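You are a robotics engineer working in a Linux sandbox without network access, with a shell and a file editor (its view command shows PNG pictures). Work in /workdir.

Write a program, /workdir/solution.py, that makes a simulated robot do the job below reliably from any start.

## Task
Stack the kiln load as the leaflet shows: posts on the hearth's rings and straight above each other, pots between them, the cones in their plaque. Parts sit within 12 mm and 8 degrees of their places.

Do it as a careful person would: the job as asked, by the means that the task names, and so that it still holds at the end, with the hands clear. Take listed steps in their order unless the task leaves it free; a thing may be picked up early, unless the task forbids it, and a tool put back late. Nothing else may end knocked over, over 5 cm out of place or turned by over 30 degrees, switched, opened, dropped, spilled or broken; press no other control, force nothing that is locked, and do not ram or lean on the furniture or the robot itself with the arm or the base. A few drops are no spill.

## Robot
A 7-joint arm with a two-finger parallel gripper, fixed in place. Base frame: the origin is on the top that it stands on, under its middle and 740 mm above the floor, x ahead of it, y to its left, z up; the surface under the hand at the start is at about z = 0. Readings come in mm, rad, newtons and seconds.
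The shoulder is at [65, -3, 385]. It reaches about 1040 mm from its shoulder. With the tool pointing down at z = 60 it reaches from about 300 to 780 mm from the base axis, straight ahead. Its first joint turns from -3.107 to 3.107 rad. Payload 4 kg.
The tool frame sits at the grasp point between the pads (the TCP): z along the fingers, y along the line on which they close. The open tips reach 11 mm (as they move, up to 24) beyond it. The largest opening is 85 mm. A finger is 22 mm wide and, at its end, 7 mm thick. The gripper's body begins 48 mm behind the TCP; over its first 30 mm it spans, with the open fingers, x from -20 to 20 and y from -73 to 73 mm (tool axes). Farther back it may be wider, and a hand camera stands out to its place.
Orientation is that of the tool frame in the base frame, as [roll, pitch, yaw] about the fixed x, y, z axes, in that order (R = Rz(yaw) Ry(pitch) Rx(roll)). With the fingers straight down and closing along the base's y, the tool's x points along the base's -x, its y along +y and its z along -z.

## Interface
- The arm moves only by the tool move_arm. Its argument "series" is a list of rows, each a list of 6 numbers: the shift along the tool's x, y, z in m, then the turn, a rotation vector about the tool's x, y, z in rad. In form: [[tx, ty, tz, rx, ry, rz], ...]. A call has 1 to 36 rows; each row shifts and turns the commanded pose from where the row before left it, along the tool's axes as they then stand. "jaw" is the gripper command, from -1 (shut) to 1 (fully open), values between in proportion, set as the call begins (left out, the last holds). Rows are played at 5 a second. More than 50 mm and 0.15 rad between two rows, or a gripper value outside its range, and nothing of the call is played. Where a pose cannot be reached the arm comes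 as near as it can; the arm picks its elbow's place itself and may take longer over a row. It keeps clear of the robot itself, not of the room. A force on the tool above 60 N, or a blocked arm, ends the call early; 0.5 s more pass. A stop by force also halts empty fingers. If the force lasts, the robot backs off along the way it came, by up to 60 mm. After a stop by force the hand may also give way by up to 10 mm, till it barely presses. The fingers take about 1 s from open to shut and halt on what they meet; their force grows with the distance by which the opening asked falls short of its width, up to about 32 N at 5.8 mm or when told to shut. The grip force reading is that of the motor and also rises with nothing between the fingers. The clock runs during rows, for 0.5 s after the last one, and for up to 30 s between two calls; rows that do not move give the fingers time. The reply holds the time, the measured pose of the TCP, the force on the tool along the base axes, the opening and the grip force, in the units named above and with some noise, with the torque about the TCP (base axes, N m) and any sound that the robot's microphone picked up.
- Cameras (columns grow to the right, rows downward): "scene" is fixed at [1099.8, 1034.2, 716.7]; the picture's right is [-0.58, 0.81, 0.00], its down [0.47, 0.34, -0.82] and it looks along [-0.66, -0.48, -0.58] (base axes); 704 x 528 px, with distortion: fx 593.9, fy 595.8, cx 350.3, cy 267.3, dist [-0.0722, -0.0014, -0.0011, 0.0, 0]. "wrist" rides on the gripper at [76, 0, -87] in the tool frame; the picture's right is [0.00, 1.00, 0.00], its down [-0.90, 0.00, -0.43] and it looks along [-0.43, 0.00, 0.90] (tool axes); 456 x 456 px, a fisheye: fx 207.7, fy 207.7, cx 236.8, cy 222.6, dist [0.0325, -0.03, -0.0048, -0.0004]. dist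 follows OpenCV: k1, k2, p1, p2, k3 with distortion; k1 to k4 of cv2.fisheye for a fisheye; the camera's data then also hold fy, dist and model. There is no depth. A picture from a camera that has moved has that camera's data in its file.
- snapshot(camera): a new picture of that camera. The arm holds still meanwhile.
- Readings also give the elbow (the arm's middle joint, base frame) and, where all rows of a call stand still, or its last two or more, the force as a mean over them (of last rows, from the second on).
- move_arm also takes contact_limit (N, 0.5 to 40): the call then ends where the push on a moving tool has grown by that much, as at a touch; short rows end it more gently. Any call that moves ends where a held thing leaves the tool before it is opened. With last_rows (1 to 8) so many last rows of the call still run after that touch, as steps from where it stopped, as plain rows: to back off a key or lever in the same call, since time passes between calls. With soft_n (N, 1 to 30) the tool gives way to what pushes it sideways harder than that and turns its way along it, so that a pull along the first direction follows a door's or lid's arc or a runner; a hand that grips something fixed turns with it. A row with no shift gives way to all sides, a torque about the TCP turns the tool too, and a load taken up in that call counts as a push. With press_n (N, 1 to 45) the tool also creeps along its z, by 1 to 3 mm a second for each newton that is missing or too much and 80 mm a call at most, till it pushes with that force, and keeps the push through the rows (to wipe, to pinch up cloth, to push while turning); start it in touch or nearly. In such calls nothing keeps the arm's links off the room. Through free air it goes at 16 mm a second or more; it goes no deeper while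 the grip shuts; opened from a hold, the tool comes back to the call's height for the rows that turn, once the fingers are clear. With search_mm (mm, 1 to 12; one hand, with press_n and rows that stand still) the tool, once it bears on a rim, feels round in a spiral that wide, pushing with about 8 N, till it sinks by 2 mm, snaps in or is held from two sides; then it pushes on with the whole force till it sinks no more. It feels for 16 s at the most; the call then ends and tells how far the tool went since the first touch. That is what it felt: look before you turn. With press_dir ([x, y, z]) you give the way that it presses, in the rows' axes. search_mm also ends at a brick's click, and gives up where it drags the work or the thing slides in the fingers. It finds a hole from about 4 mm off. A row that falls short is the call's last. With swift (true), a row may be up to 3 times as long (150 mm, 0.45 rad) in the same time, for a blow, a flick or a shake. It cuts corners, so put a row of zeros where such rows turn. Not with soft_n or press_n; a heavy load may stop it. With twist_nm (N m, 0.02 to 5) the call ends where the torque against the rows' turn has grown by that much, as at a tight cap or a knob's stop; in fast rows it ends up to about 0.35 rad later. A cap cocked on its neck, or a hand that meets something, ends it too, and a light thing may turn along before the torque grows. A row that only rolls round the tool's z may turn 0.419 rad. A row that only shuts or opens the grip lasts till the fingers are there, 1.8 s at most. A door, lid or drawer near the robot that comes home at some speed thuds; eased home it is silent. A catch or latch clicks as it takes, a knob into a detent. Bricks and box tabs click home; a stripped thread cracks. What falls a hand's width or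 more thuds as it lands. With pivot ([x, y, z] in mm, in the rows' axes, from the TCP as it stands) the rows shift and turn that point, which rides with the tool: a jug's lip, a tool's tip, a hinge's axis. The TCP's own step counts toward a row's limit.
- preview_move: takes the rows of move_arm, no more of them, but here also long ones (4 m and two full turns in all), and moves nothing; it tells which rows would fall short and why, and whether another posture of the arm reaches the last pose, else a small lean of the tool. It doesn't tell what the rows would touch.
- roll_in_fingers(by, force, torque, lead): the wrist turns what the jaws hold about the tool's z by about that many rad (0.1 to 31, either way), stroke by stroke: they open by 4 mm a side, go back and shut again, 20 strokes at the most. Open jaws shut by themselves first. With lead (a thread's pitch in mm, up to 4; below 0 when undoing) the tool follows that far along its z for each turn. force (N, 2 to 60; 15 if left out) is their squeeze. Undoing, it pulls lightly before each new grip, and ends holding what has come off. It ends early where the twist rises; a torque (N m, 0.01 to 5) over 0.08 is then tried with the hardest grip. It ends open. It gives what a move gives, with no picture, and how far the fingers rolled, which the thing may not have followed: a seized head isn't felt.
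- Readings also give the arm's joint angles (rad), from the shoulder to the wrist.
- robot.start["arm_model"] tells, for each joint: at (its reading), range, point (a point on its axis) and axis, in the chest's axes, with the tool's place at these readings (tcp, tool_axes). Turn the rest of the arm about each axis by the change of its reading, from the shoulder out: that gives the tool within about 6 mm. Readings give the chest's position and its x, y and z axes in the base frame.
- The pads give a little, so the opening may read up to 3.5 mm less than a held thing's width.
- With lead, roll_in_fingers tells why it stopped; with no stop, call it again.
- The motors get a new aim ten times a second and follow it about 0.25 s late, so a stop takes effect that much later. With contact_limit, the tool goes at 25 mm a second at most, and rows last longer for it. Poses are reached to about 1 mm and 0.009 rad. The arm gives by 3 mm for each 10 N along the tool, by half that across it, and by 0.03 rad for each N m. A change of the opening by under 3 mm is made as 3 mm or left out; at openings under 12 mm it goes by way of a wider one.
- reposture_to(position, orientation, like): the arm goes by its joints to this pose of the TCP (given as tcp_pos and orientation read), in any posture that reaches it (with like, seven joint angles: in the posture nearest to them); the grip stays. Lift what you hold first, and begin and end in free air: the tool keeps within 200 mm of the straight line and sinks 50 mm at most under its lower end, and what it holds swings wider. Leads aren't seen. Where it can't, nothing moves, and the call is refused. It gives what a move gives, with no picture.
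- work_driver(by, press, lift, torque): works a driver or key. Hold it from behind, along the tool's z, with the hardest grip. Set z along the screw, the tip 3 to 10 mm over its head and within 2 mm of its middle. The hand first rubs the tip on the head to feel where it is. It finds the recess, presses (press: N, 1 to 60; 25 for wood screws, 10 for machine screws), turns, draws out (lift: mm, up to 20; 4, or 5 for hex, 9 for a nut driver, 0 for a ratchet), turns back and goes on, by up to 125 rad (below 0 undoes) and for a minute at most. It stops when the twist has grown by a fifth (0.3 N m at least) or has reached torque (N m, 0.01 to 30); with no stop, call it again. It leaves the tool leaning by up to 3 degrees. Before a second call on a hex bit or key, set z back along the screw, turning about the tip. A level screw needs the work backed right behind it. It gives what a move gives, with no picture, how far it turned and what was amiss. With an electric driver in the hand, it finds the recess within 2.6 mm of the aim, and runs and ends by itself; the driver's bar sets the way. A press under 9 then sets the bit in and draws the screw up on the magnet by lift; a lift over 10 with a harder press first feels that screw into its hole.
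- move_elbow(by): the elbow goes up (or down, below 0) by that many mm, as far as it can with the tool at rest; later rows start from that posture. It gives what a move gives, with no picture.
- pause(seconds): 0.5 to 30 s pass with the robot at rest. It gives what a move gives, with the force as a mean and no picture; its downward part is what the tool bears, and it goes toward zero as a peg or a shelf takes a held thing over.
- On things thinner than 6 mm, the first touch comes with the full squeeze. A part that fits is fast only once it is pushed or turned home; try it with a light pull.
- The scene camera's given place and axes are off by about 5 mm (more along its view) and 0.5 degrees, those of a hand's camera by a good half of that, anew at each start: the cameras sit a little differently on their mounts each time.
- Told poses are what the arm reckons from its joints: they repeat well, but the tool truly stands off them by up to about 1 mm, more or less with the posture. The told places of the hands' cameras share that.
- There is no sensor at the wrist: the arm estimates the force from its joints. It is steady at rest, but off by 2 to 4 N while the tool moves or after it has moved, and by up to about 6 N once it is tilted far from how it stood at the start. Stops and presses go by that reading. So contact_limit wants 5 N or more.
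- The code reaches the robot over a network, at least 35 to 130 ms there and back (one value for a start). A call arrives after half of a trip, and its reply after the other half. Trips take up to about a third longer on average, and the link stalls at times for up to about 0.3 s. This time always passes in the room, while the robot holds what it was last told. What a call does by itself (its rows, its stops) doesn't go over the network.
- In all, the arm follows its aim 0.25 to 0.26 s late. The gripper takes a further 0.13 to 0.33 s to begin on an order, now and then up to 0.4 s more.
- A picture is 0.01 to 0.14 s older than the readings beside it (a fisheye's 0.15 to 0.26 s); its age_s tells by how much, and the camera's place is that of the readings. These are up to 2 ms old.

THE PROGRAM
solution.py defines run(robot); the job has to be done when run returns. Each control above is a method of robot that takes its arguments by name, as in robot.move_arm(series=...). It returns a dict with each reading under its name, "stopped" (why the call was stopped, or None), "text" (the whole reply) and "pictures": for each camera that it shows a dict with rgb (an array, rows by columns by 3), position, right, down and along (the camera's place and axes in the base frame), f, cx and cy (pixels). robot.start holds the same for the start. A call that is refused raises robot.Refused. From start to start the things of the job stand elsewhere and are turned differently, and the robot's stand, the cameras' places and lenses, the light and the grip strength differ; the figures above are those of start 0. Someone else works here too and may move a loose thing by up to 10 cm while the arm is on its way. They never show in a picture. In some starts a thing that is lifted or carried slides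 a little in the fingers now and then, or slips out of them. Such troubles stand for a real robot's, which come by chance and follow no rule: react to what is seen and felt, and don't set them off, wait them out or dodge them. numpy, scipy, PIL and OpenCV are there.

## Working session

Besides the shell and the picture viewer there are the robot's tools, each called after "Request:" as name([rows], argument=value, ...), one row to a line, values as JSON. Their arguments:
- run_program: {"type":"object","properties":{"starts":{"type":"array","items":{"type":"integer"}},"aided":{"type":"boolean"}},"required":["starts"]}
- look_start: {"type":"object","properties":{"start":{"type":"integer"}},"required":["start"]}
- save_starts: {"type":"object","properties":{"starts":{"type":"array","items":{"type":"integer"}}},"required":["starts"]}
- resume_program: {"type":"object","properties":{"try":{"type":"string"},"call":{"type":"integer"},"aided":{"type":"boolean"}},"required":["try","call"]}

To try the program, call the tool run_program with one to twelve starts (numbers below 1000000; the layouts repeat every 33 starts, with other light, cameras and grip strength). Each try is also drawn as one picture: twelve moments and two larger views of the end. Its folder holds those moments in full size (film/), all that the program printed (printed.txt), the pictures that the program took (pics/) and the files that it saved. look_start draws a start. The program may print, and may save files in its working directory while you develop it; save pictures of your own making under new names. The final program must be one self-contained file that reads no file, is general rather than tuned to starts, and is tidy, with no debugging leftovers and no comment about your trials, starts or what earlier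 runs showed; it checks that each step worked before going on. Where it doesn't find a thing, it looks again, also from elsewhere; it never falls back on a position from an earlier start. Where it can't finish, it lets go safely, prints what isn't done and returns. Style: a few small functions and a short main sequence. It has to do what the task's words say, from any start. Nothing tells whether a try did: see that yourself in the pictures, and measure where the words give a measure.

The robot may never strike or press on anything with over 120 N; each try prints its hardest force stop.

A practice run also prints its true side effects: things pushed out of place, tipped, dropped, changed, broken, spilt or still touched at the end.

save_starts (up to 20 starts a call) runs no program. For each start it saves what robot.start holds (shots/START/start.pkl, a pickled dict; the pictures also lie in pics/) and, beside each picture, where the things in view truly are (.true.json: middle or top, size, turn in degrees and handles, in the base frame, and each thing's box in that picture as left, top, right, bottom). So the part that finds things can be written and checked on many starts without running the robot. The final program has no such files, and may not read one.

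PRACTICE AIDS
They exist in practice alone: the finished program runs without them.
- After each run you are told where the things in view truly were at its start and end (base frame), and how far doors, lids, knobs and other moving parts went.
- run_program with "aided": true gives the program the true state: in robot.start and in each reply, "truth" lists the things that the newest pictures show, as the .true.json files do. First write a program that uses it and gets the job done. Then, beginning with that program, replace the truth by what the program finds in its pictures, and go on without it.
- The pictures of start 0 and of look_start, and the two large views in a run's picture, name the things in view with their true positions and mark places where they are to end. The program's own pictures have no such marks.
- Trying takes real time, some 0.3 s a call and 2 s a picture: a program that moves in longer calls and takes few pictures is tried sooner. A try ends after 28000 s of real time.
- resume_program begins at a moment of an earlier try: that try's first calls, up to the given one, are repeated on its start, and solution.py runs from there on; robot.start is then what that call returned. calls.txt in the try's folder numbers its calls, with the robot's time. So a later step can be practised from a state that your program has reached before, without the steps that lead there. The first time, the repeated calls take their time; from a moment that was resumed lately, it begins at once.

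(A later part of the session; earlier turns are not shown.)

View /workdir/runs/048_start2135/film.png

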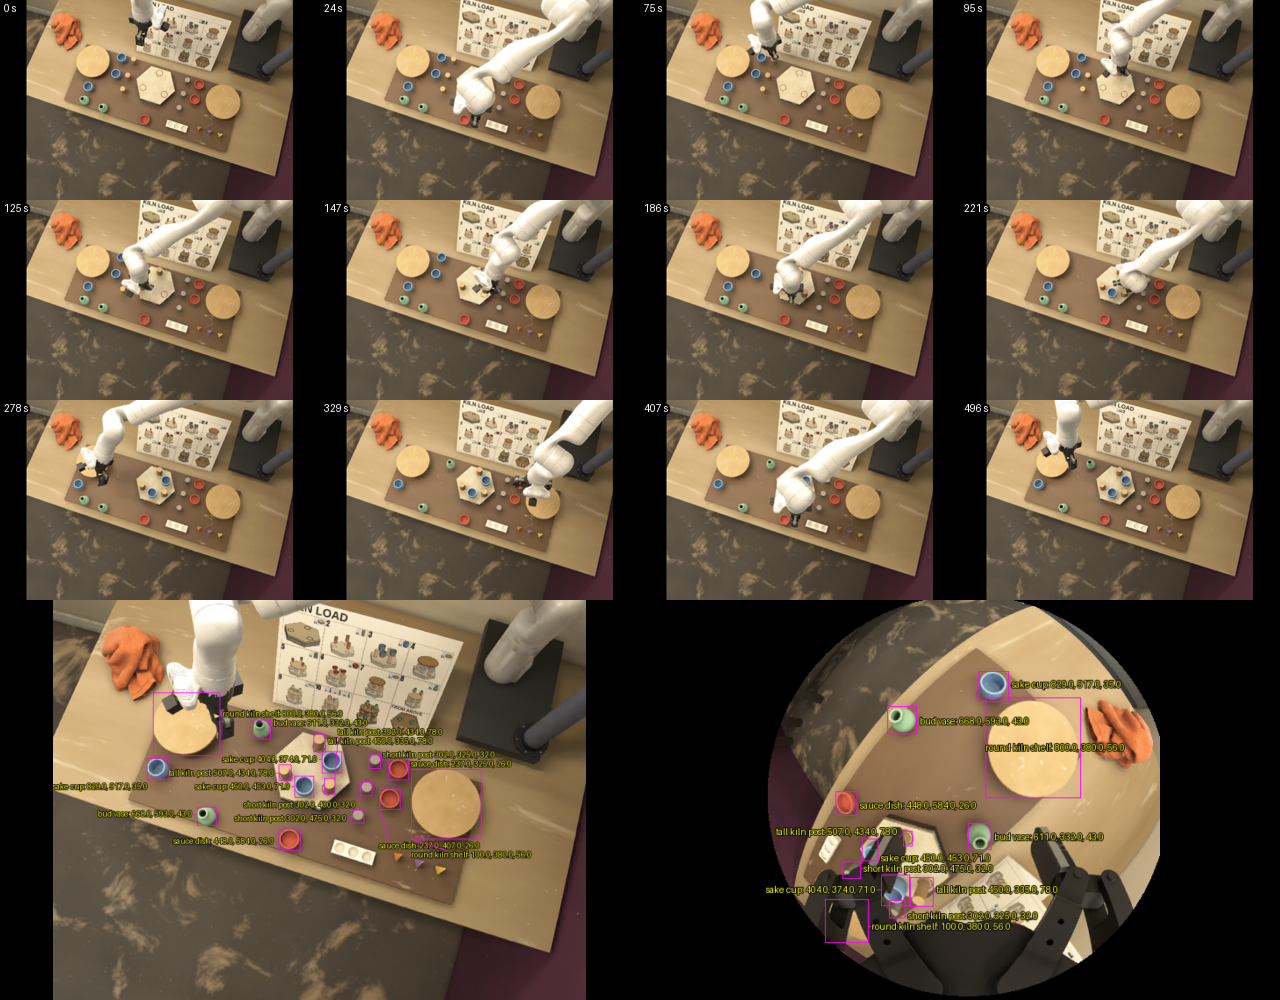

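```bash
cd /workdir && cat build.sh && ls src tmp | head -120 && wc -l src/* && cut -c1-170 runs/048_start2135/calls.txt | sed -n 95,240p
```

```text
#!/bin/bash
# kiln.py: for offline work; solution.py: with the recorder, or without the DEV lines if "final" is given
cat src/[a-z]_*.py src/devsay.py > kiln.py
if [ "$1" = final ]; then cat src/[a-z]_*.py | grep -v '# DEV$' > solution.py; else cat src/[a-z]_*.py src/rec.py > solution.py; fi
src:
a_geom.py
b_parts.py
c_see.py
d_arm.py
devsay.py
e_plan.py
exp_head.py
f_job.py
rec.py

tmp:
a.png
b.png
bundle.py
c1.py
c1.txt
c18.py
c2.txt
calib.py
calib0.pkl
calib1.pkl
calibB0.pkl
calibB1.pkl
calib_all.py
calib_all2.py
calls.py
close.py
col.py
conefind.py
conegrips.py
cones.py
contacts.py
d5.png
d5.py
d6.png
d6.py
d7.png
d7.py
e.py
e0.npy
e1.npy
e1.py
e15.py
e16.py
e2.py
e3.py
ed.py
elb.npy
elbows.npy
exp.py
exp_cone.py
final.py
final_v12.py
final_v13.py
final_v14.py
final_v15.py
final_v16.py
front.py
held.py
hop.py
inverted.py
keep.py
kiln_snapshot.py
kiln_v6.py
kiln_v7.py
kiln_v8.py
kin.py
l1.pkl
l2.pkl
layouts.pkl
layouts.py
lc2.py
leaf.py
light.py
looks.py
lying.py
lying2.py
lyingcone.py
m1.png
m1.txt
m2.png
m2.txt
m3.png
m_a.txt
m_b.txt
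m_new.txt
m_old.txt
margins.py
mid_a.txt
mid_b.txt
mid_new.txt
mid_old.txt
midrun.py
mkexp.py
mo.txt
mock.out
mock.py
mock2.py
mont.py
mont_047.png
moved.py
moves.py
mv1.txt
mv2.txt
natmoves.py
o1
o1.txt
o2
o2.txt
opening.py
probe.py
q.py
q2.py
ranks.py
rec_drops.py
rec_drops2.py
rec_edge.py
rec_edge2.py
rec_plain.py
   67 src/a_geom.py
  177 src/b_parts.py
  304 src/c_see.py
  129 src/d_arm.py
    3 src/devsay.py
  202 src/e_plan.py
   14 src/exp_head.py
  385 src/f_job.py
   51 src/rec.py
 1332 total
95 195.7 s move_arm
96 195.8 s snapshot
97 197.1 s move_arm
98 198.9 s move_arm
99 198.9 s snapshot
100 202.1 s move_arm
101 204.0 s move_arm
102 205.6 s move_arm
103 207.1 s move_arm
104 209.8 s reposture_to
105 212.7 s reposture_to
106 214.1 s move_arm
107 219.6 s move_arm
108 221.0 s move_arm
109 223.4 s move_arm
110 223.5 s snapshot
111 225.8 s reposture_to
112 227.8 s reposture_to
113 229.2 s move_arm
114 229.3 s snapshot
115 230.7 s move_arm
116 232.3 s move_arm
117 232.4 s snapshot
118 234.8 s move_arm
119 238.3 s reposture_to
120 242.2 s reposture_to
121 244.0 s move_arm
122 244.2 s snapshot
123 247.0 s reposture_to
124 249.9 s reposture_to
125 251.1 s move_arm
126 251.2 s snapshot
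127 254.4 s reposture_to
128 257.6 s reposture_to
129 258.8 s move_arm
130 258.9 s snapshot
131 260.5 s reposture_to
132 262.3 s reposture_to
133 263.5 s move_arm
134 263.6 s snapshot
135 278.1 s reposture_to
136 280.0 s reposture_to
137 282.1 s move_arm
138 282.1 s snapshot
139 283.4 s move_arm
140 285.0 s move_arm
141 285.1 s snapshot
142 288.3 s move_arm
143 289.7 s move_arm
144 294.4 s move_arm
145 295.8 s move_arm
146 298.3 s reposture_to
147 300.7 s reposture_to
148 302.3 s reposture_to
149 303.9 s reposture_to
150 305.3 s move_arm
151 310.8 s move_arm
152 312.1 s move_arm
153 314.5 s move_arm
154 314.6 s snapshot
155 317.4 s reposture_to
156 319.5 s reposture_to
157 321.9 s reposture_to
158 324.2 s reposture_to
159 326.6 s reposture_to
160 328.6 s move_arm
161 328.7 s snapshot
162 331.5 s reposture_to
163 334.4 s reposture_to
164 335.6 s move_arm
165 335.7 s snapshot
166 338.9 s reposture_to
167 342.1 s reposture_to
168 343.3 s move_arm
169 343.4 s snapshot
170 345.1 s reposture_to
171 346.7 s reposture_to
172 347.9 s move_arm
173 348.1 s snapshot
174 363.4 s reposture_to
175 365.2 s reposture_to
176 366.4 s move_arm
177 366.5 s snapshot
178 369.3 s reposture_to
179 372.2 s reposture_to
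180 373.4 s move_arm
181 373.5 s snapshot
182 376.8 s reposture_to
183 379.9 s reposture_to
184 381.1 s move_arm
185 381.2 s snapshot
186 382.8 s reposture_to
187 384.6 s reposture_to
188 385.8 s move_arm
189 385.9 s snapshot
190 398.2 s reposture_to
191 400.0 s reposture_to
192 401.2 s move_arm
193 401.3 s snapshot
194 404.2 s reposture_to
195 407.0 s reposture_to
196 408.2 s move_arm
197 408.4 s snapshot
198 411.6 s reposture_to
199 414.8 s reposture_to
200 415.9 s move_arm
201 416.1 s snapshot
202 417.6 s reposture_to
203 419.3 s reposture_to
204 420.5 s move_arm
205 420.6 s snapshot
206 436.4 s reposture_to
207 438.2 s reposture_to
208 439.5 s move_arm
209 439.6 s snapshot
210 442.4 s reposture_to
211 445.2 s reposture_to
212 446.5 s move_arm
213 446.6 s snapshot
214 449.8 s reposture_to
215 452.9 s reposture_to
216 454.1 s move_arm
217 454.2 s snapshot
218 456.0 s reposture_to
219 457.7 s reposture_to
220 458.9 s move_arm
221 459.0 s snapshot
222 473.1 s reposture_to
223 474.9 s reposture_to
224 476.1 s move_arm
225 476.3 s snapshot
226 479.2 s reposture_to
227 482.1 s reposture_to
228 483.3 s move_arm
229 483.4 s snapshot
230 486.6 s reposture_to
231 489.8 s reposture_to
232 491.0 s move_arm
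233 491.1 s snapshot
234 492.7 s reposture_to
235 494.4 s reposture_to
236 495.6 s move_arm
237 495.7 s snapshot
```

```bash
cd /workdir && cat src/a_geom.py src/b_parts.py src/d_arm.py
```

```text
"""Stacks the kiln load as the leaflet shows. Lengths are in mm; poses are 4 x 4 matrices in the base frame."""
from contextlib import suppress
from copy import copy
from dataclasses import dataclass
from itertools import product

import cv2
import numpy as np
from numpy.linalg import inv, norm
from scipy.spatial.transform import Rotation


# ---------------------------------------------------------------- poses

def shift(x=0.0, y=0.0, z=0.0):
    pose = np.eye(4)
    pose[:3, 3] = x, y, z
    return pose


def spin(vector):
    pose = np.eye(4)
    pose[:3, :3] = cv2.Rodrigues(np.array(vector, float))[0]
    return pose


def turn(axis, degrees):
    return spin(np.eye(3)["xyz".index(axis)] * np.radians(degrees))


def turned(pose, rotation):
    """The pose turned on the spot, about the base's axes."""
    return shift(*pose[:3, 3]) @ rotation @ shift(*-pose[:3, 3]) @ pose


def ring_of_shifts(radius):
    return [shift(*apply(turn("z", yaw), (radius, 0, 0))) for yaw in range(0, 360, 60)]


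def rotvec(pose):
    return Rotation.from_matrix(pose[:3, :3]).as_rotvec()


def apply(pose, points):
    return np.asarray(points, float) @ pose[:3, :3].T + pose[:3, 3]


def unit(vectors):
    return vectors / (norm(vectors, axis=-1, keepdims=True) + 1e-12)


def aim(heading, tilt=0.0, roll=0.0):
    """The tool pointing down, its fingers tipped by tilt toward the heading, where its camera is."""
    return turn("z", heading) @ turn("y", -tilt) @ turn("x", 180) @ turn("z", roll)


def bearing(vector):
    return np.degrees(np.arctan2(vector[1], vector[0]))


def lean(pose):
    return np.degrees(np.arccos(np.clip(pose[2, 2], -1, 1)))


def apart(a, b):
    """How far two poses differ; a degree counts as 1.5 mm."""
    return max(norm(a[:3, 3] - b[:3, 3]), 1.5 * np.degrees(norm(rotvec(inv(a) @ b))))

# ---------------------------------------------------------------- the parts

BOARD = 12.0            # top of the board that the parts stand on
BOARD_TINT = 0.23, -0.21


def lathe(*profile, sides=32, start=0.0):
    """Rings of corners, from the bottom up, for a profile of (radius, height)."""
    angles = np.radians(start + np.arange(sides) * 360 / sides)
    return np.array([np.c_[r * np.cos(angles), r * np.sin(angles), np.full(sides, z)] for r, z in profile])


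def box(length, width, height):
    return lathe((0.5 ** 0.5, 0), (0.5 ** 0.5, 1), sides=4, start=45) * [length, width, height]


@dataclass(eq=False)
class Kind:
    """A part's shape, with its origin under its middle and its front toward +y."""
    name: str
    count: int
    rings: np.ndarray
    tint: tuple             # log(red / green), log(blue / green)
    repeat: float = 0.0     # the turn after which it looks the same; 0 if it is round
    mouth: float = 0.0      # a pot's inner radius
    marks: tuple = ()       # circles on its top
    leans: float = 0.0      # its tilt when it rests on an edge
    lies: float = 0.0       # its tilt when it has fallen over

    @property
    def height(self):
        return self.rings[-1, 0, 2]

    @property
    def radius(self):
        return norm(self.rings[..., :2], axis=-1).max()

    @property
    def rim(self):
        return lathe((self.mouth, self.height))[0] if self.mouth else self.rings[-1]

    @property
    def flip(self):
        return shift(z=self.height) @ turn("x", 180)

    def fallen(self):
        """A block that looks from above as the part does when it lies with its top toward -y."""
        side = np.c_[self.rings[..., 0].max(1), self.height / 2 - self.rings[:, 0, 2], np.zeros(len(self.rings))]
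        edge = np.r_[side, side[::-1] * [-1, 1, 1]]
        return Kind(self.name, self.count, np.array([edge, edge + [0, 0, -self.rings[..., 1].min()]]), self.tint, 360)


POST_PLACES = [apply(turn("z", angle), (66.5, 0, 0)) for angle in (-90, 30, 150)]
SOCKETS = [(x, 0, 0) for x in (35.7, 0, -35.7)]
CONE_SHAPE = lathe((11.7, 0), (11.7, 16), (3, 60), sides=3, start=90)

HEARTH = Kind("hearth", 1, lathe((103.5, 0), (103.5, 36), sides=6), (0.05, -0.13), 120,
              marks=[lathe((17, 36))[0] + place for place in POST_PLACES])
LEAFLET = Kind("leaflet", 1, box(420, 2, 297), (0.03, -0.06))
TALL = Kind("tall post", 3, lathe((13, 0), (13, 60)), (0.25, -0.38), lies=90)
SHORT = Kind("short post", 3, lathe((13, 0), (13, 40)), (0.09, -0.08), lies=90)
CUP = Kind("cup", 3, lathe((16.7, 0), (19.4, 6), (22.2, 14), (23.8, 24), (24, 35), (23.7, 46)), (-0.18, 0.23),
           mouth=20, leans=30, lies=85)
DISH = Kind("dish", 3, lathe((16.5, 0), (19.7, 4), (23.1, 10), (24.5, 18), (24.7, 28)), (0.73, -0.16),
            mouth=21, leans=35, lies=80)
VASE = Kind("vase", 2, lathe((13.5, 0), (18, 6), (21.7, 14), (22.3, 22), (21.5, 30), (18.2, 38), (13.6, 46),
                             (12.4, 54), (12.7, 62)), (-0.18, -0.2), mouth=9, lies=95)
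SHELF = Kind("shelf", 2, lathe((87.5, 0), (87.5, 8), sides=64), (0.19, -0.34), leans=20)
PLAQUE = Kind("plaque", 1, box(108, 34, 16), (0.05, -0.1), 180,
              marks=[lathe((12.5, 16))[0] + socket for socket in SOCKETS])
YELLOW = Kind("yellow cone", 1, CONE_SHAPE, (0.16, -0.75), 120)
ORANGE = Kind("orange cone", 1, CONE_SHAPE, (0.5, -0.65), 120)
PURPLE = Kind("purple cone", 1, CONE_SHAPE, (0.26, 0.33), 120)
CONES = [YELLOW, ORANGE, PURPLE]
PARTS = [SHELF, CUP, DISH, VASE, *CONES, PLAQUE, TALL, SHORT]


@dataclass(eq=False)
class Thing:
    kind: Kind
    pose: np.ndarray

    @property
    def middle(self):
        return apply(self.pose, (0, 0, self.kind.height / 2))

    @property
    def corners(self):
        return apply(self.pose, self.kind.rings.reshape(-1, 3))

    @property
    def top(self):
        return self.corners[:, 2].max()

    @property
    def upright(self):
        return lean(self.pose) < 6

    @property
    def fallen(self):
        return lean(self.pose) > 60

    @property
    def inverted(self):
        return lean(self.pose) > 135

    def under(self, points, margin=0.0):
        """Whether the points lie over or under the thing."""
        return self.distance(points * [1, 1, 0] + self.middle * [0, 0, 1]) < margin

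    def distance(self, points):
        """How far the points are outside the thing."""
        local, rings, half = apply(inv(self.pose), points), self.kind.rings, self.kind.height / 2
        if rings.shape[1] in (4, 6):
            sides = (rings[0] + np.roll(rings[0], 1, 0))[:, :2] / 2
            across = (local[..., :2] @ unit(sides).T - norm(sides, axis=1)).max(-1)
        else:
            radius = np.interp(local[..., 2], rings[:, 0, 2], norm(rings[:, 0, :2], axis=1))
            across = np.hypot(local[..., 0], local[..., 1]) - radius
        along = np.abs(local[..., 2] - half) - half
        return np.hypot(np.maximum(across, 0), np.maximum(along, 0)) + np.minimum(np.maximum(across, along), 0)


def fixture(rings, pose):
    return Thing(Kind("fixture", 1, rings, (0, 0)), pose)


ROBOT_STAND = [fixture(box(220, 354, 36), shift(13, 40, 65)), fixture(lathe((29, 0), (29, 1200)), shift(-50, 173, 0)),
               fixture(lathe((55, 0), (55, 440)), shift(60, 0, 0))]
TABLE = fixture(box(4000, 4000, 100), shift(z=-100))


def ware_board(hearth):
    """The board that carries the hearth, and its two blocks for the shelves."""
    return [fixture(box(880, 330, BOARD), hearth @ shift(0, 50, -BOARD)),
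            *(fixture(box(70, 70, 40), hearth @ shift(x, -20, 0)) for x in (-350, 350))]


def back_wall(hearth):
    """The wall behind the bench, as far out as its lamp stands."""
    return fixture(box(3000, 100, 1500), hearth @ shift(0, -560, -BOARD))


def kiln_load(hearth):
    """The leaflet's steps: each part at its place."""
    def layer(post, pot, level):
        posts = [(post, x, y, level) for x, y, _ in POST_PLACES]
        pots = [(pot, -0.79 * x, -0.79 * y, level) for x, y, _ in POST_PLACES]
        return posts + pots + [(SHELF, 0, 0, level + post.height)]

    places = layer(TALL, CUP, 36) + layer(SHORT, DISH, 104)
    places += [(VASE, 44.5, -27.5, 152), (VASE, -44.5, -27.5, 152), (PLAQUE, 0, 43, 152)]
    places += [(cone, x, 43, 162) for cone, (x, _, _) in zip(CONES, SOCKETS)]
    return [Thing(kind, hearth @ shift(*place)) for kind, *place in places]


# ---------------------------------------------------------------- the hand

def tip_reach(opening):
    """How far the finger tips stand out beyond the TCP."""
    return np.sqrt(57.2 ** 2 - (opening / 2 - 5.3) ** 2) - 33.1


def hand_balls(opening):
    """The hand and wrist as balls (x, y, z, radius) in the tool frame."""
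    y, z = opening / 2, tip_reach(opening)
    corner = (55 + y / 5, -77 - y / 4)
    rods = [((y + 3.5, z - 3.5), (y + 3.5, z - 34), 7.5, 3.7), ((y + 8, z - 42), (y + 25, z - 51), 6, 7.5),
            ((y + 7.5, z - 44), (13, -77), 13, 6.5), ((y + 25, z - 51), corner, 6, 8), (corner, (30, -86), 6, 10)]
    balls = [(x, side * b, c, radius) for start, end, half, radius in rods for b, c in np.linspace(start, end, 5)
             for x in (-half, 0, half) for side in (1, -1)]
    balls += [(a, b, -73, 15) for a, b in product((-18, 18), (-14, 0, 14))] + [(0, b, -92, 30) for b in (-14, 14)]
    balls += [(0, 0, c, 39) for c in range(-115, -320, -24)]
    balls += [(58, b, -158, 21) for b in (-24, 0, 24)] + [(82, 0, -99, 21), (-48, 0, -102, 22)]
    return np.array(balls)



# ---------------------------------------------------------------- the arm

class Trouble(Exception):
    """A step did not work out."""


def through(poses, step):
    """Poses a row apart on straight lines through the given ones, without the first."""
    found = []
    for a, b in zip(poses, poses[1:]):
        way, about = b[:3, 3] - a[:3, 3], rotvec(b @ inv(a))
        count = int(max(norm(way), norm(about) / 0.003) / step) + 1
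        found += [shift(*part * way) @ turned(a, spin(part * about)) for part in np.arange(1, count + 1) / count]
    return found


class Arm:
    """Moves the arm, and relates its joint angles to the tool's pose."""

    def __init__(self, robot):
        self.robot, self.reading, model = robot, robot.start, robot.start["arm_model"]
        points = np.add([*model["point"], model["tcp"]], robot.start["chest position"])
        self.shoulder, self.lengths = np.r_[points[0, :2], points[1, 2]], norm(np.diff(points[1::2], axis=0), axis=1)
        self.limits = np.array(model["range"])
        self.limits[0, 1] = 1.83        # beyond this the upper arm meets the pole on its stand
        self.pose, self.shut = self.measured, False

    @property
    def measured(self):
        orientation = Rotation.from_euler("xyz", self.reading["orientation"])
        return shift(*self.reading["tcp_pos"]) @ spin(orientation.as_rotvec())

    @property
    def joints(self):
        return np.array(self.reading["joint angles"])

    @property
    def width(self):
        return self.reading["gripper_width"]

    @property
    def holding(self):
        return self.shut and self.width > 4

    def slack(self, joints):
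        return np.minimum(joints - self.limits[:, 0], self.limits[:, 1] - joints).min(-1)

    def forward(self, joints):
        """The tool's poses, the elbow's and the wrist's places for rows of joint angles."""
        upper = Rotation.from_euler("ZYZ", joints[:, :3] * [1, 1, -1])
        fore = upper * Rotation.from_rotvec(joints[:, 3:4] * [0, 1, 0])
        hand = fore * Rotation.from_euler("ZYZ", joints[:, 4:] * [-1, 1, -1] + [0, 0, np.pi])
        links = [link.apply([0, 0, length]) for link, length in zip((upper, fore, hand), self.lengths)]
        elbow, wrist, tool = self.shoulder + np.cumsum(links, axis=0)
        poses = np.tile(np.eye(4), (len(joints), 1, 1))
        poses[:, :3, :3], poses[:, :3, 3] = hand.as_matrix(), tool
        return poses, elbow, wrist

    def postures(self, poses, twist=0.0):
        """Joint angles for tool poses: the elbow up but away from the pole, the fifth joint near twist."""
        a, b, c = self.lengths
        x, y, z = (wrist := poses[:, :3, 3] - c * poses[:, :3, 2] - self.shoulder).T
        elbow = np.arccos(np.clip((x * x + y * y + z * z - a * a - b * b) / (2 * a * b), -1, 1))
        pitch = np.arctan2(np.hypot(x, y), z) - np.arctan2(b * np.sin(elbow), a + b * np.cos(elbow))
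        swivel = Rotation.from_rotvec(unit(wrist) * 1.6 * np.maximum(np.arctan2(y, x) - 1.66, 0)[:, None])
        arm = np.c_[np.arctan2(y, x), pitch, 0 * x]
        upper = swivel * Rotation.from_euler("ZYZ", arm)
        arm = np.where(swivel.magnitude()[:, None] > 0, upper.as_euler("ZYZ") * [1, 1, -1], arm)
        fore = upper * Rotation.from_rotvec(elbow[:, None] * [0, 1, 0])
        fifth, sixth, seventh = (fore.inv() * Rotation.from_matrix(poses[:, :3, :3])).as_euler("ZYZ").T
        flip = np.cos(fifth + twist) < 0
        fifth, seventh = (np.angle(np.exp(1j * (np.pi * flip - angle))) for angle in (fifth, seventh - np.pi))
        return np.c_[arm, elbow, fifth, np.where(flip, -sixth, sixth), seventh]

    def play(self, poses, opening=None, **options):
        """Runs through the poses and comes to rest; tells why it was stopped, if it was."""
        steps = [inv(a) @ b for a, b in zip([self.pose] + poses, poses)]
        rows = [np.r_[step[:3, 3] / 1000, rotvec(step)].tolist() for step in steps] + [[0.0] * 6] * (1 + bool(poses))
        if opening is not None:
            options["jaw"], self.shut = min(opening / 42.5 - 1, 1.0), opening == 0
        for first in range(0, len(rows), 36):
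            self.reading = self.robot.move_arm(series=rows[first:first + 36], **options)
            if self.reading["stopped"]:
                self.pose = self.measured
                return self.reading["stopped"]
        self.pose = ([self.pose] + poses)[-1]

    def confirm(self, stopped):
        """Raises Trouble unless the arm got there. Near full stretch it needs a moment to settle."""
        if not stopped and apart(self.pose, self.measured) > 3:
            stopped = self.play([self.pose] * 3)
        if stopped or apart(self.pose, self.measured) > 8:
            self.pose = self.measured
            raise Trouble(stopped or "the arm fell short")

    def go(self, *goals, step=40.0, **options):
        """Goes straight through the goals."""
        self.confirm(self.play(through([self.pose, *goals], step), **options))

    def feel_down(self, goal):
        """Goes slowly to the goal; tells whether it met something on the way."""
        return bool(self.play(through([self.pose, goal], 1.5), contact_limit=6))

    def swing(self, posture):
        """Goes straight by the joints to the posture, in short stretches."""
        count = int(np.abs(posture - self.joints)[:6].max() / 0.7) + 1
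        for joints in np.linspace(self.joints, posture, count + 1)[1:]:
            pose = self.forward(joints[None])[0][0]
            angles = Rotation.from_matrix(pose[:3, :3]).as_euler("xyz")
            try:
                self.reading = self.robot.reposture_to(position=pose[:3, 3].tolist(), orientation=angles.tolist(),
                                                       like=joints.tolist())
                self.pose = pose
                self.confirm(self.reading["stopped"])
            except self.robot.Refused:
                say('   REFUSED hop', joints)  # DEV
                self.go(*self.forward(np.linspace(self.joints, joints, 9)[1:])[0])

    def get_ready(self):
        """Rises, turns the elbow away from the wall, draws in clear of the pole, and takes the usual posture."""
        with suppress(Trouble):
            self.go(shift(z=max(280 - self.pose[2, 3], 0)) @ self.pose)
        if self.joints[0] < 0.5:
            self.swing(np.r_[0.6, self.joints[1:]])
        ready = turn("z", min(bearing(self.pose[:3, 3]), 60)) @ shift(480, 0, 390) @ aim(0)
        self.go(shift(*(ready - self.pose)[:3, 3]) @ self.pose)
        self.swing(self.postures(ready[None])[0])
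```

```bash
cd /workdir && cat src/e_plan.py
```

```text
# ---------------------------------------------------------------- planning

CARRY_LEVEL = BOARD + VASE.height       # nothing that stands loose on the board is higher
ABOVE = 30.0                            # a part is felt down from this high, as it may have slid in the fingers
DROOPING = shift(x=65) @ turn("y", -35) @ shift(x=-87.5)        # a shelf that has slid out to the finger tips
# Grips: the part's width, the height on it, and how far the finger tips go beyond that.
GRIPS = {TALL: [(26, 46, 16)], SHORT: [(26, 28, 14)], CUP: [(48, 34, 14)], DISH: [(49, 22, 13)],
         VASE: [(44, 22, 12), (25, 56, 8)], PLAQUE: [(34, 11, 7)], **dict.fromkeys(CONES, [(17.5, 15, 5.3)])}


@dataclass
class Hold:
    """The tool's pose in a part's frame as the fingers close and once it hangs in them, and the fingers' widths."""
    closing: np.ndarray
    carrying: np.ndarray
    width: float
    opening: float
    release: float
    cost: float = 0.0


def sloped(degrees):
    """A shelf resting on its far side with the gripped side raised, which keeps the knuckles off the board."""
    return shift(x=-70) @ turn("y", -degrees) @ shift(x=70)


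def holds(thing):
    """The ways to grip a part. A shelf is pinched by its rim; on posts less deeply, if the pots leave no room."""
    kind, found = thing.kind, []
    if kind is SHELF:
        for roll in (90, -90):
            level = shift(85.5, 0, 4) @ aim(180, 90, roll)
            on_block = [Hold(shift(81, 0, 6) @ aim(180, tilt, roll), level, 8, 70 - tilt / 2, 42) for tilt in (62, 55)]
            on_posts = [Hold(sloped(3) @ shift(less) @ level, shift(less) @ level, 8, 36, 42, 200 * less)
                        for less in (0, 5, 10, 15)]
            found += on_block if thing.top < 100 else on_posts
    else:
        tilts = (45, 60, 75) + ((90, 115, 135, -65, -90, -115) if thing.fallen else (0, 15, -15, 30, -30))
        tilts, nearer_base = ((120, 135, 150, 180, -135, -150), 8) if thing.inverted else (tilts, 0)
        for (width, height, beyond), tilt, heading in product(GRIPS[kind], tilts, (0, 180) if kind in CONES else (0,)):
            overlap = min(beyond, 6) if abs(tilt) > 40 else beyond
            pinch = shift(0, 2.9 * (kind in CONES), height - nearer_base)
            tool = pinch @ aim(heading, tilt) @ shift(z=overlap - tip_reach(width))
            found.append(Hold(tool, tool, width, width + 16, width + 12))
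    return found


def way_out(grasp):
    """The open hand draws back from a part, then rises to where its camera sees it well."""
    near = grasp @ shift(z=-40)
    return [near, shift(z=45) @ near]


def gaps(poses, balls, obstacles):
    """The gap between the balls and each obstacle (first axis) at each of the tool's poses; 99 if it is wide."""
    points = (poses[..., :3, :3] @ balls[:, :3].T + poses[..., :3, 3:]).swapaxes(-1, -2)
    low, high = (pick(points.reshape(-1, 3) + sign * 65, axis=0) for pick, sign in ((np.min, -1), (np.max, 1)))
    found = np.full((len(obstacles), *poses.shape[:-2]), 99.0)
    for i, obstacle in enumerate(obstacles):
        if (obstacle.corners.max(0) > low).all() and (obstacle.corners.min(0) < high).all():
            found[i] = (obstacle.distance(points) - balls[:, 3]).min(-1)
    return found


def forearm_free(arm, postures, obstacles):
    """Whether the forearm is clear of the obstacles in each of the postures."""
    axis = np.linspace(*arm.forward(postures)[1:], 9)
    high = [obstacle for obstacle in obstacles if obstacle.top > axis[..., 2].min() - 55]
    return np.all([obstacle.distance(axis).min(0) > 55 for obstacle in high], axis=0)


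def grasp_costs(arm, grasps, opening, obstacles, slide=np.eye(4)):
    """How awkward each grasp is, for the joints and for what stands round it; infinite if it won't do."""
    lifts = np.array([shift(z=rise) @ slide for rise in (3, 25, 50)])
    ways = np.array([[grasp, grasp @ shift(z=-20), *way_out(grasp), *(lifts @ grasp)] for grasp in grasps])
    postures = arm.postures(ways.reshape(-1, 4, 4))
    slack = (arm.slack(postures) * forearm_free(arm, postures, obstacles)).reshape(len(grasps), -1).min(1)
    costs, usable = np.full(len(grasps), np.inf), slack > 0.1
    if usable.any():
        room = gaps(ways[usable], hand_balls(opening), obstacles).min(-1)
        costs[usable] = np.where(room.min(0) > 0.5, (np.maximum(14 - room, 0) ** 2).sum(0), np.inf)
    return costs + 150 * np.maximum(0.6 - slack, 0) + 25 * (1 + grasps[:, 2, 2])


def load_balls(opening, kind=None, carrying=None):
    """The hand and the part that it carries, with room for that to slide."""
    corners = kind.rings[:, ::max(1, kind.rings.shape[1] // 16)].reshape(-1, 3) if kind else []
    if kind is SHELF:
        corners = np.r_[corners, apply(DROOPING, corners)]
    corners = apply(inv(carrying), corners) if kind else []
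    return np.array([*hand_balls(opening), *((*corner, 0 if kind is SHELF else 10) for corner in corners)])


def steeper(pose, tilt):
    """The pose with the fingers no more than tilt from straight down."""
    excess = max(0, 180 - lean(pose) - tilt)
    return turned(pose, spin(unit(np.cross(pose[:3, 2], (0, 0, -1))) * np.radians(excess)))


def clear_over(arm, stops, twists, balls, obstacles):
    """Raises three tool poses till the joints' straight ways between them are free. Gives their postures, or None."""
    shares = np.maximum(1 - np.abs(np.linspace(0, 2, 25)[:, None] - [0, 1, 2]), 0)
    ceiling = max(420, stops[:, 2, 3].max())
    while stops[:, 2, 3].max() <= ceiling:
        postures = arm.postures(stops, twists)
        poses, free = arm.forward(shares @ postures)[0], forearm_free(arm, shares @ postures, obstacles)
        lowest = (poses[:, 2, :3] @ balls[:, :3].T - balls[:, 3]).min(1) + poses[:, 2, 3]
        tight = (lowest < CARRY_LEVEL + 12) | (gaps(poses, balls, obstacles).min(0) < 20) | ~free
        if not tight.any():
            return postures if arm.slack(postures).min() > 0.08 else None
        stops[:, 2, 3] += 12 * shares[tight].max(0)
    return None


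def route(arm, twist, start, goal, balls, obstacles):
    """A way over everything: the pose to rise to, and the postures that lead on to above the goal; or None."""
    first, usual = arm.postures(start[None], twist)[0], arm.postures(goal[None])[0]
    lasts = [last for last in (usual, arm.postures(goal[None], usual[4] + np.pi)[0]) if abs(last[4]) < 2.3]
    for last, tilt in product(sorted(lasts, key=lambda last: norm(last - first)), (90, 45, 0)):
        middle = steeper(arm.forward((first + last)[None] / 2)[0][0], tilt)
        middle[:3, 3] = (start + goal)[:3, 3] / 2
        stops = np.array([start, middle, goal])
        postures = clear_over(arm, stops, np.linspace(first[4], last[4], 3), balls, obstacles)
        if postures is not None:
            return stops[0], postures
    return None


def draw_out(thing):
    """The shift that brings a part out from under the robot's stand, if it reaches under it."""
    plate, slide = ROBOT_STAND[0], np.zeros(3)
    while plate.under(thing.corners + slide, 10).any():
        slide[:2] += 5 * unit((thing.middle - plate.middle)[:2])
    return shift(*slide)


def lift_off(thing, grasp):
    return [shift(z=rise) @ draw_out(thing) @ grasp for rise in (3, 84 if thing.kind is SHELF else 25)]


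@dataclass
class Move:
    """A part, how it is held, the tool's poses for taking it and letting it go, and the pose that it then has."""
    thing: Thing
    hold: Hold
    grasp: np.ndarray
    release: np.ndarray
    goal: np.ndarray


def rehearse(arm, move, scenery):
    """Whether there are ways to the part, and with it to its place."""
    thing, hold, others = move.thing, move.hold, [each for each in scenery if each is not move.thing]
    open_hand = load_balls(max(arm.width, hold.opening))
    fetch = route(arm, arm.joints[4], arm.pose, way_out(move.grasp)[-1], open_hand, scenery)
    return fetch and route(arm, fetch[1][-1, 4], lift_off(thing, move.grasp)[-1], shift(z=ABOVE) @ move.release,
                           load_balls(hold.width, thing.kind, hold.carrying), others)


def way_in(arm, move, board, obstacles):
    """Poses that bring a pot in from the table's edge before it is raised, as low and as far as there is room."""
    thing, (along, outward, _) = move.thing, apply(inv(board.pose), move.thing.middle)
    if outward < 95 or not thing.kind.mouth:
        return []
    balls = load_balls(arm.width, thing.kind, move.hold.carrying)
    asides = sorted(range(-120, 121, 40), key=lambda aside: abs(along + aside))
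    for rise, inward, aside in product((15, 28, 43), (200, 150, 100, 70, 45), asides):
        start = shift(z=BOARD + rise - thing.corners[:, 2].min()) @ move.grasp
        step = board.pose[:3, :3] @ (aside, -inward, 0)
        goal = shift(*step) @ start
        poses = np.array(through([start, goal, shift(z=150) @ goal], 10))
        postures = arm.postures(poses, arm.joints[4])
        slack = arm.slack(postures) * forearm_free(arm, postures, obstacles)
        room = gaps(poses, balls, [obstacle for obstacle in obstacles if obstacle is not board])
        if (board.under(thing.middle + step, -5) and slack.min() > 0.1 and (room >= room[:, :1].clip(max=8)).all()
                and route(arm, arm.joints[4], goal, shift(z=ABOVE) @ move.release, balls, obstacles)):
            return [shift(z=3) @ move.grasp, start, goal]
    return []


def plan_move(arm, things, place, scenery, skip=0):
    """The least awkward move that brings one of the things to the place, or None; the best few may be skipped."""
    kind, options = place.kind, []
    step, slope = (3, sloped(4)) if kind is SHELF else (kind.repeat or 15, np.eye(4))
    turns = np.array([turn("z", yaw) for yaw in np.arange(0, 360, step)])
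    sides = np.r_[turns, kind.flip @ turns] if kind in (TALL, SHORT) else turns
    for thing, hold in ((thing, hold) for thing in things for hold in holds(thing)):
        others = [each for each in scenery if each is not thing]
        grasps, releases = thing.pose @ sides @ hold.closing, place.pose @ turns @ slope @ hold.carrying
        first, last = arm.postures(grasps)[:, 6:], arm.postures(releases)[:, 6]
        costs = hold.cost + 2 * (np.abs(first - arm.joints[6]) + np.abs(last - first))
        costs += grasp_costs(arm, grasps, hold.opening, others, draw_out(thing))[:, None]
        if np.isfinite(costs).any():
            costs += grasp_costs(arm, releases, hold.release, others)
        options += [(costs[i, j], Move(thing, hold, grasps[i], releases[j], place.pose @ turns[j]))
                    for i, j in np.argwhere(costs < np.inf)]
    options.sort(key=lambda option: option[0])
    ranks = np.unique(np.geomspace(1, len(options), 40).astype(int)) - 1 if options else []
    say('   options', len(options), [round(o[0]) for o in options[:3]])  # DEV
    return next((options[rank][1] for rank in np.roll(ranks, -skip) if rehearse(arm, options[rank][1], scenery)), None)
```

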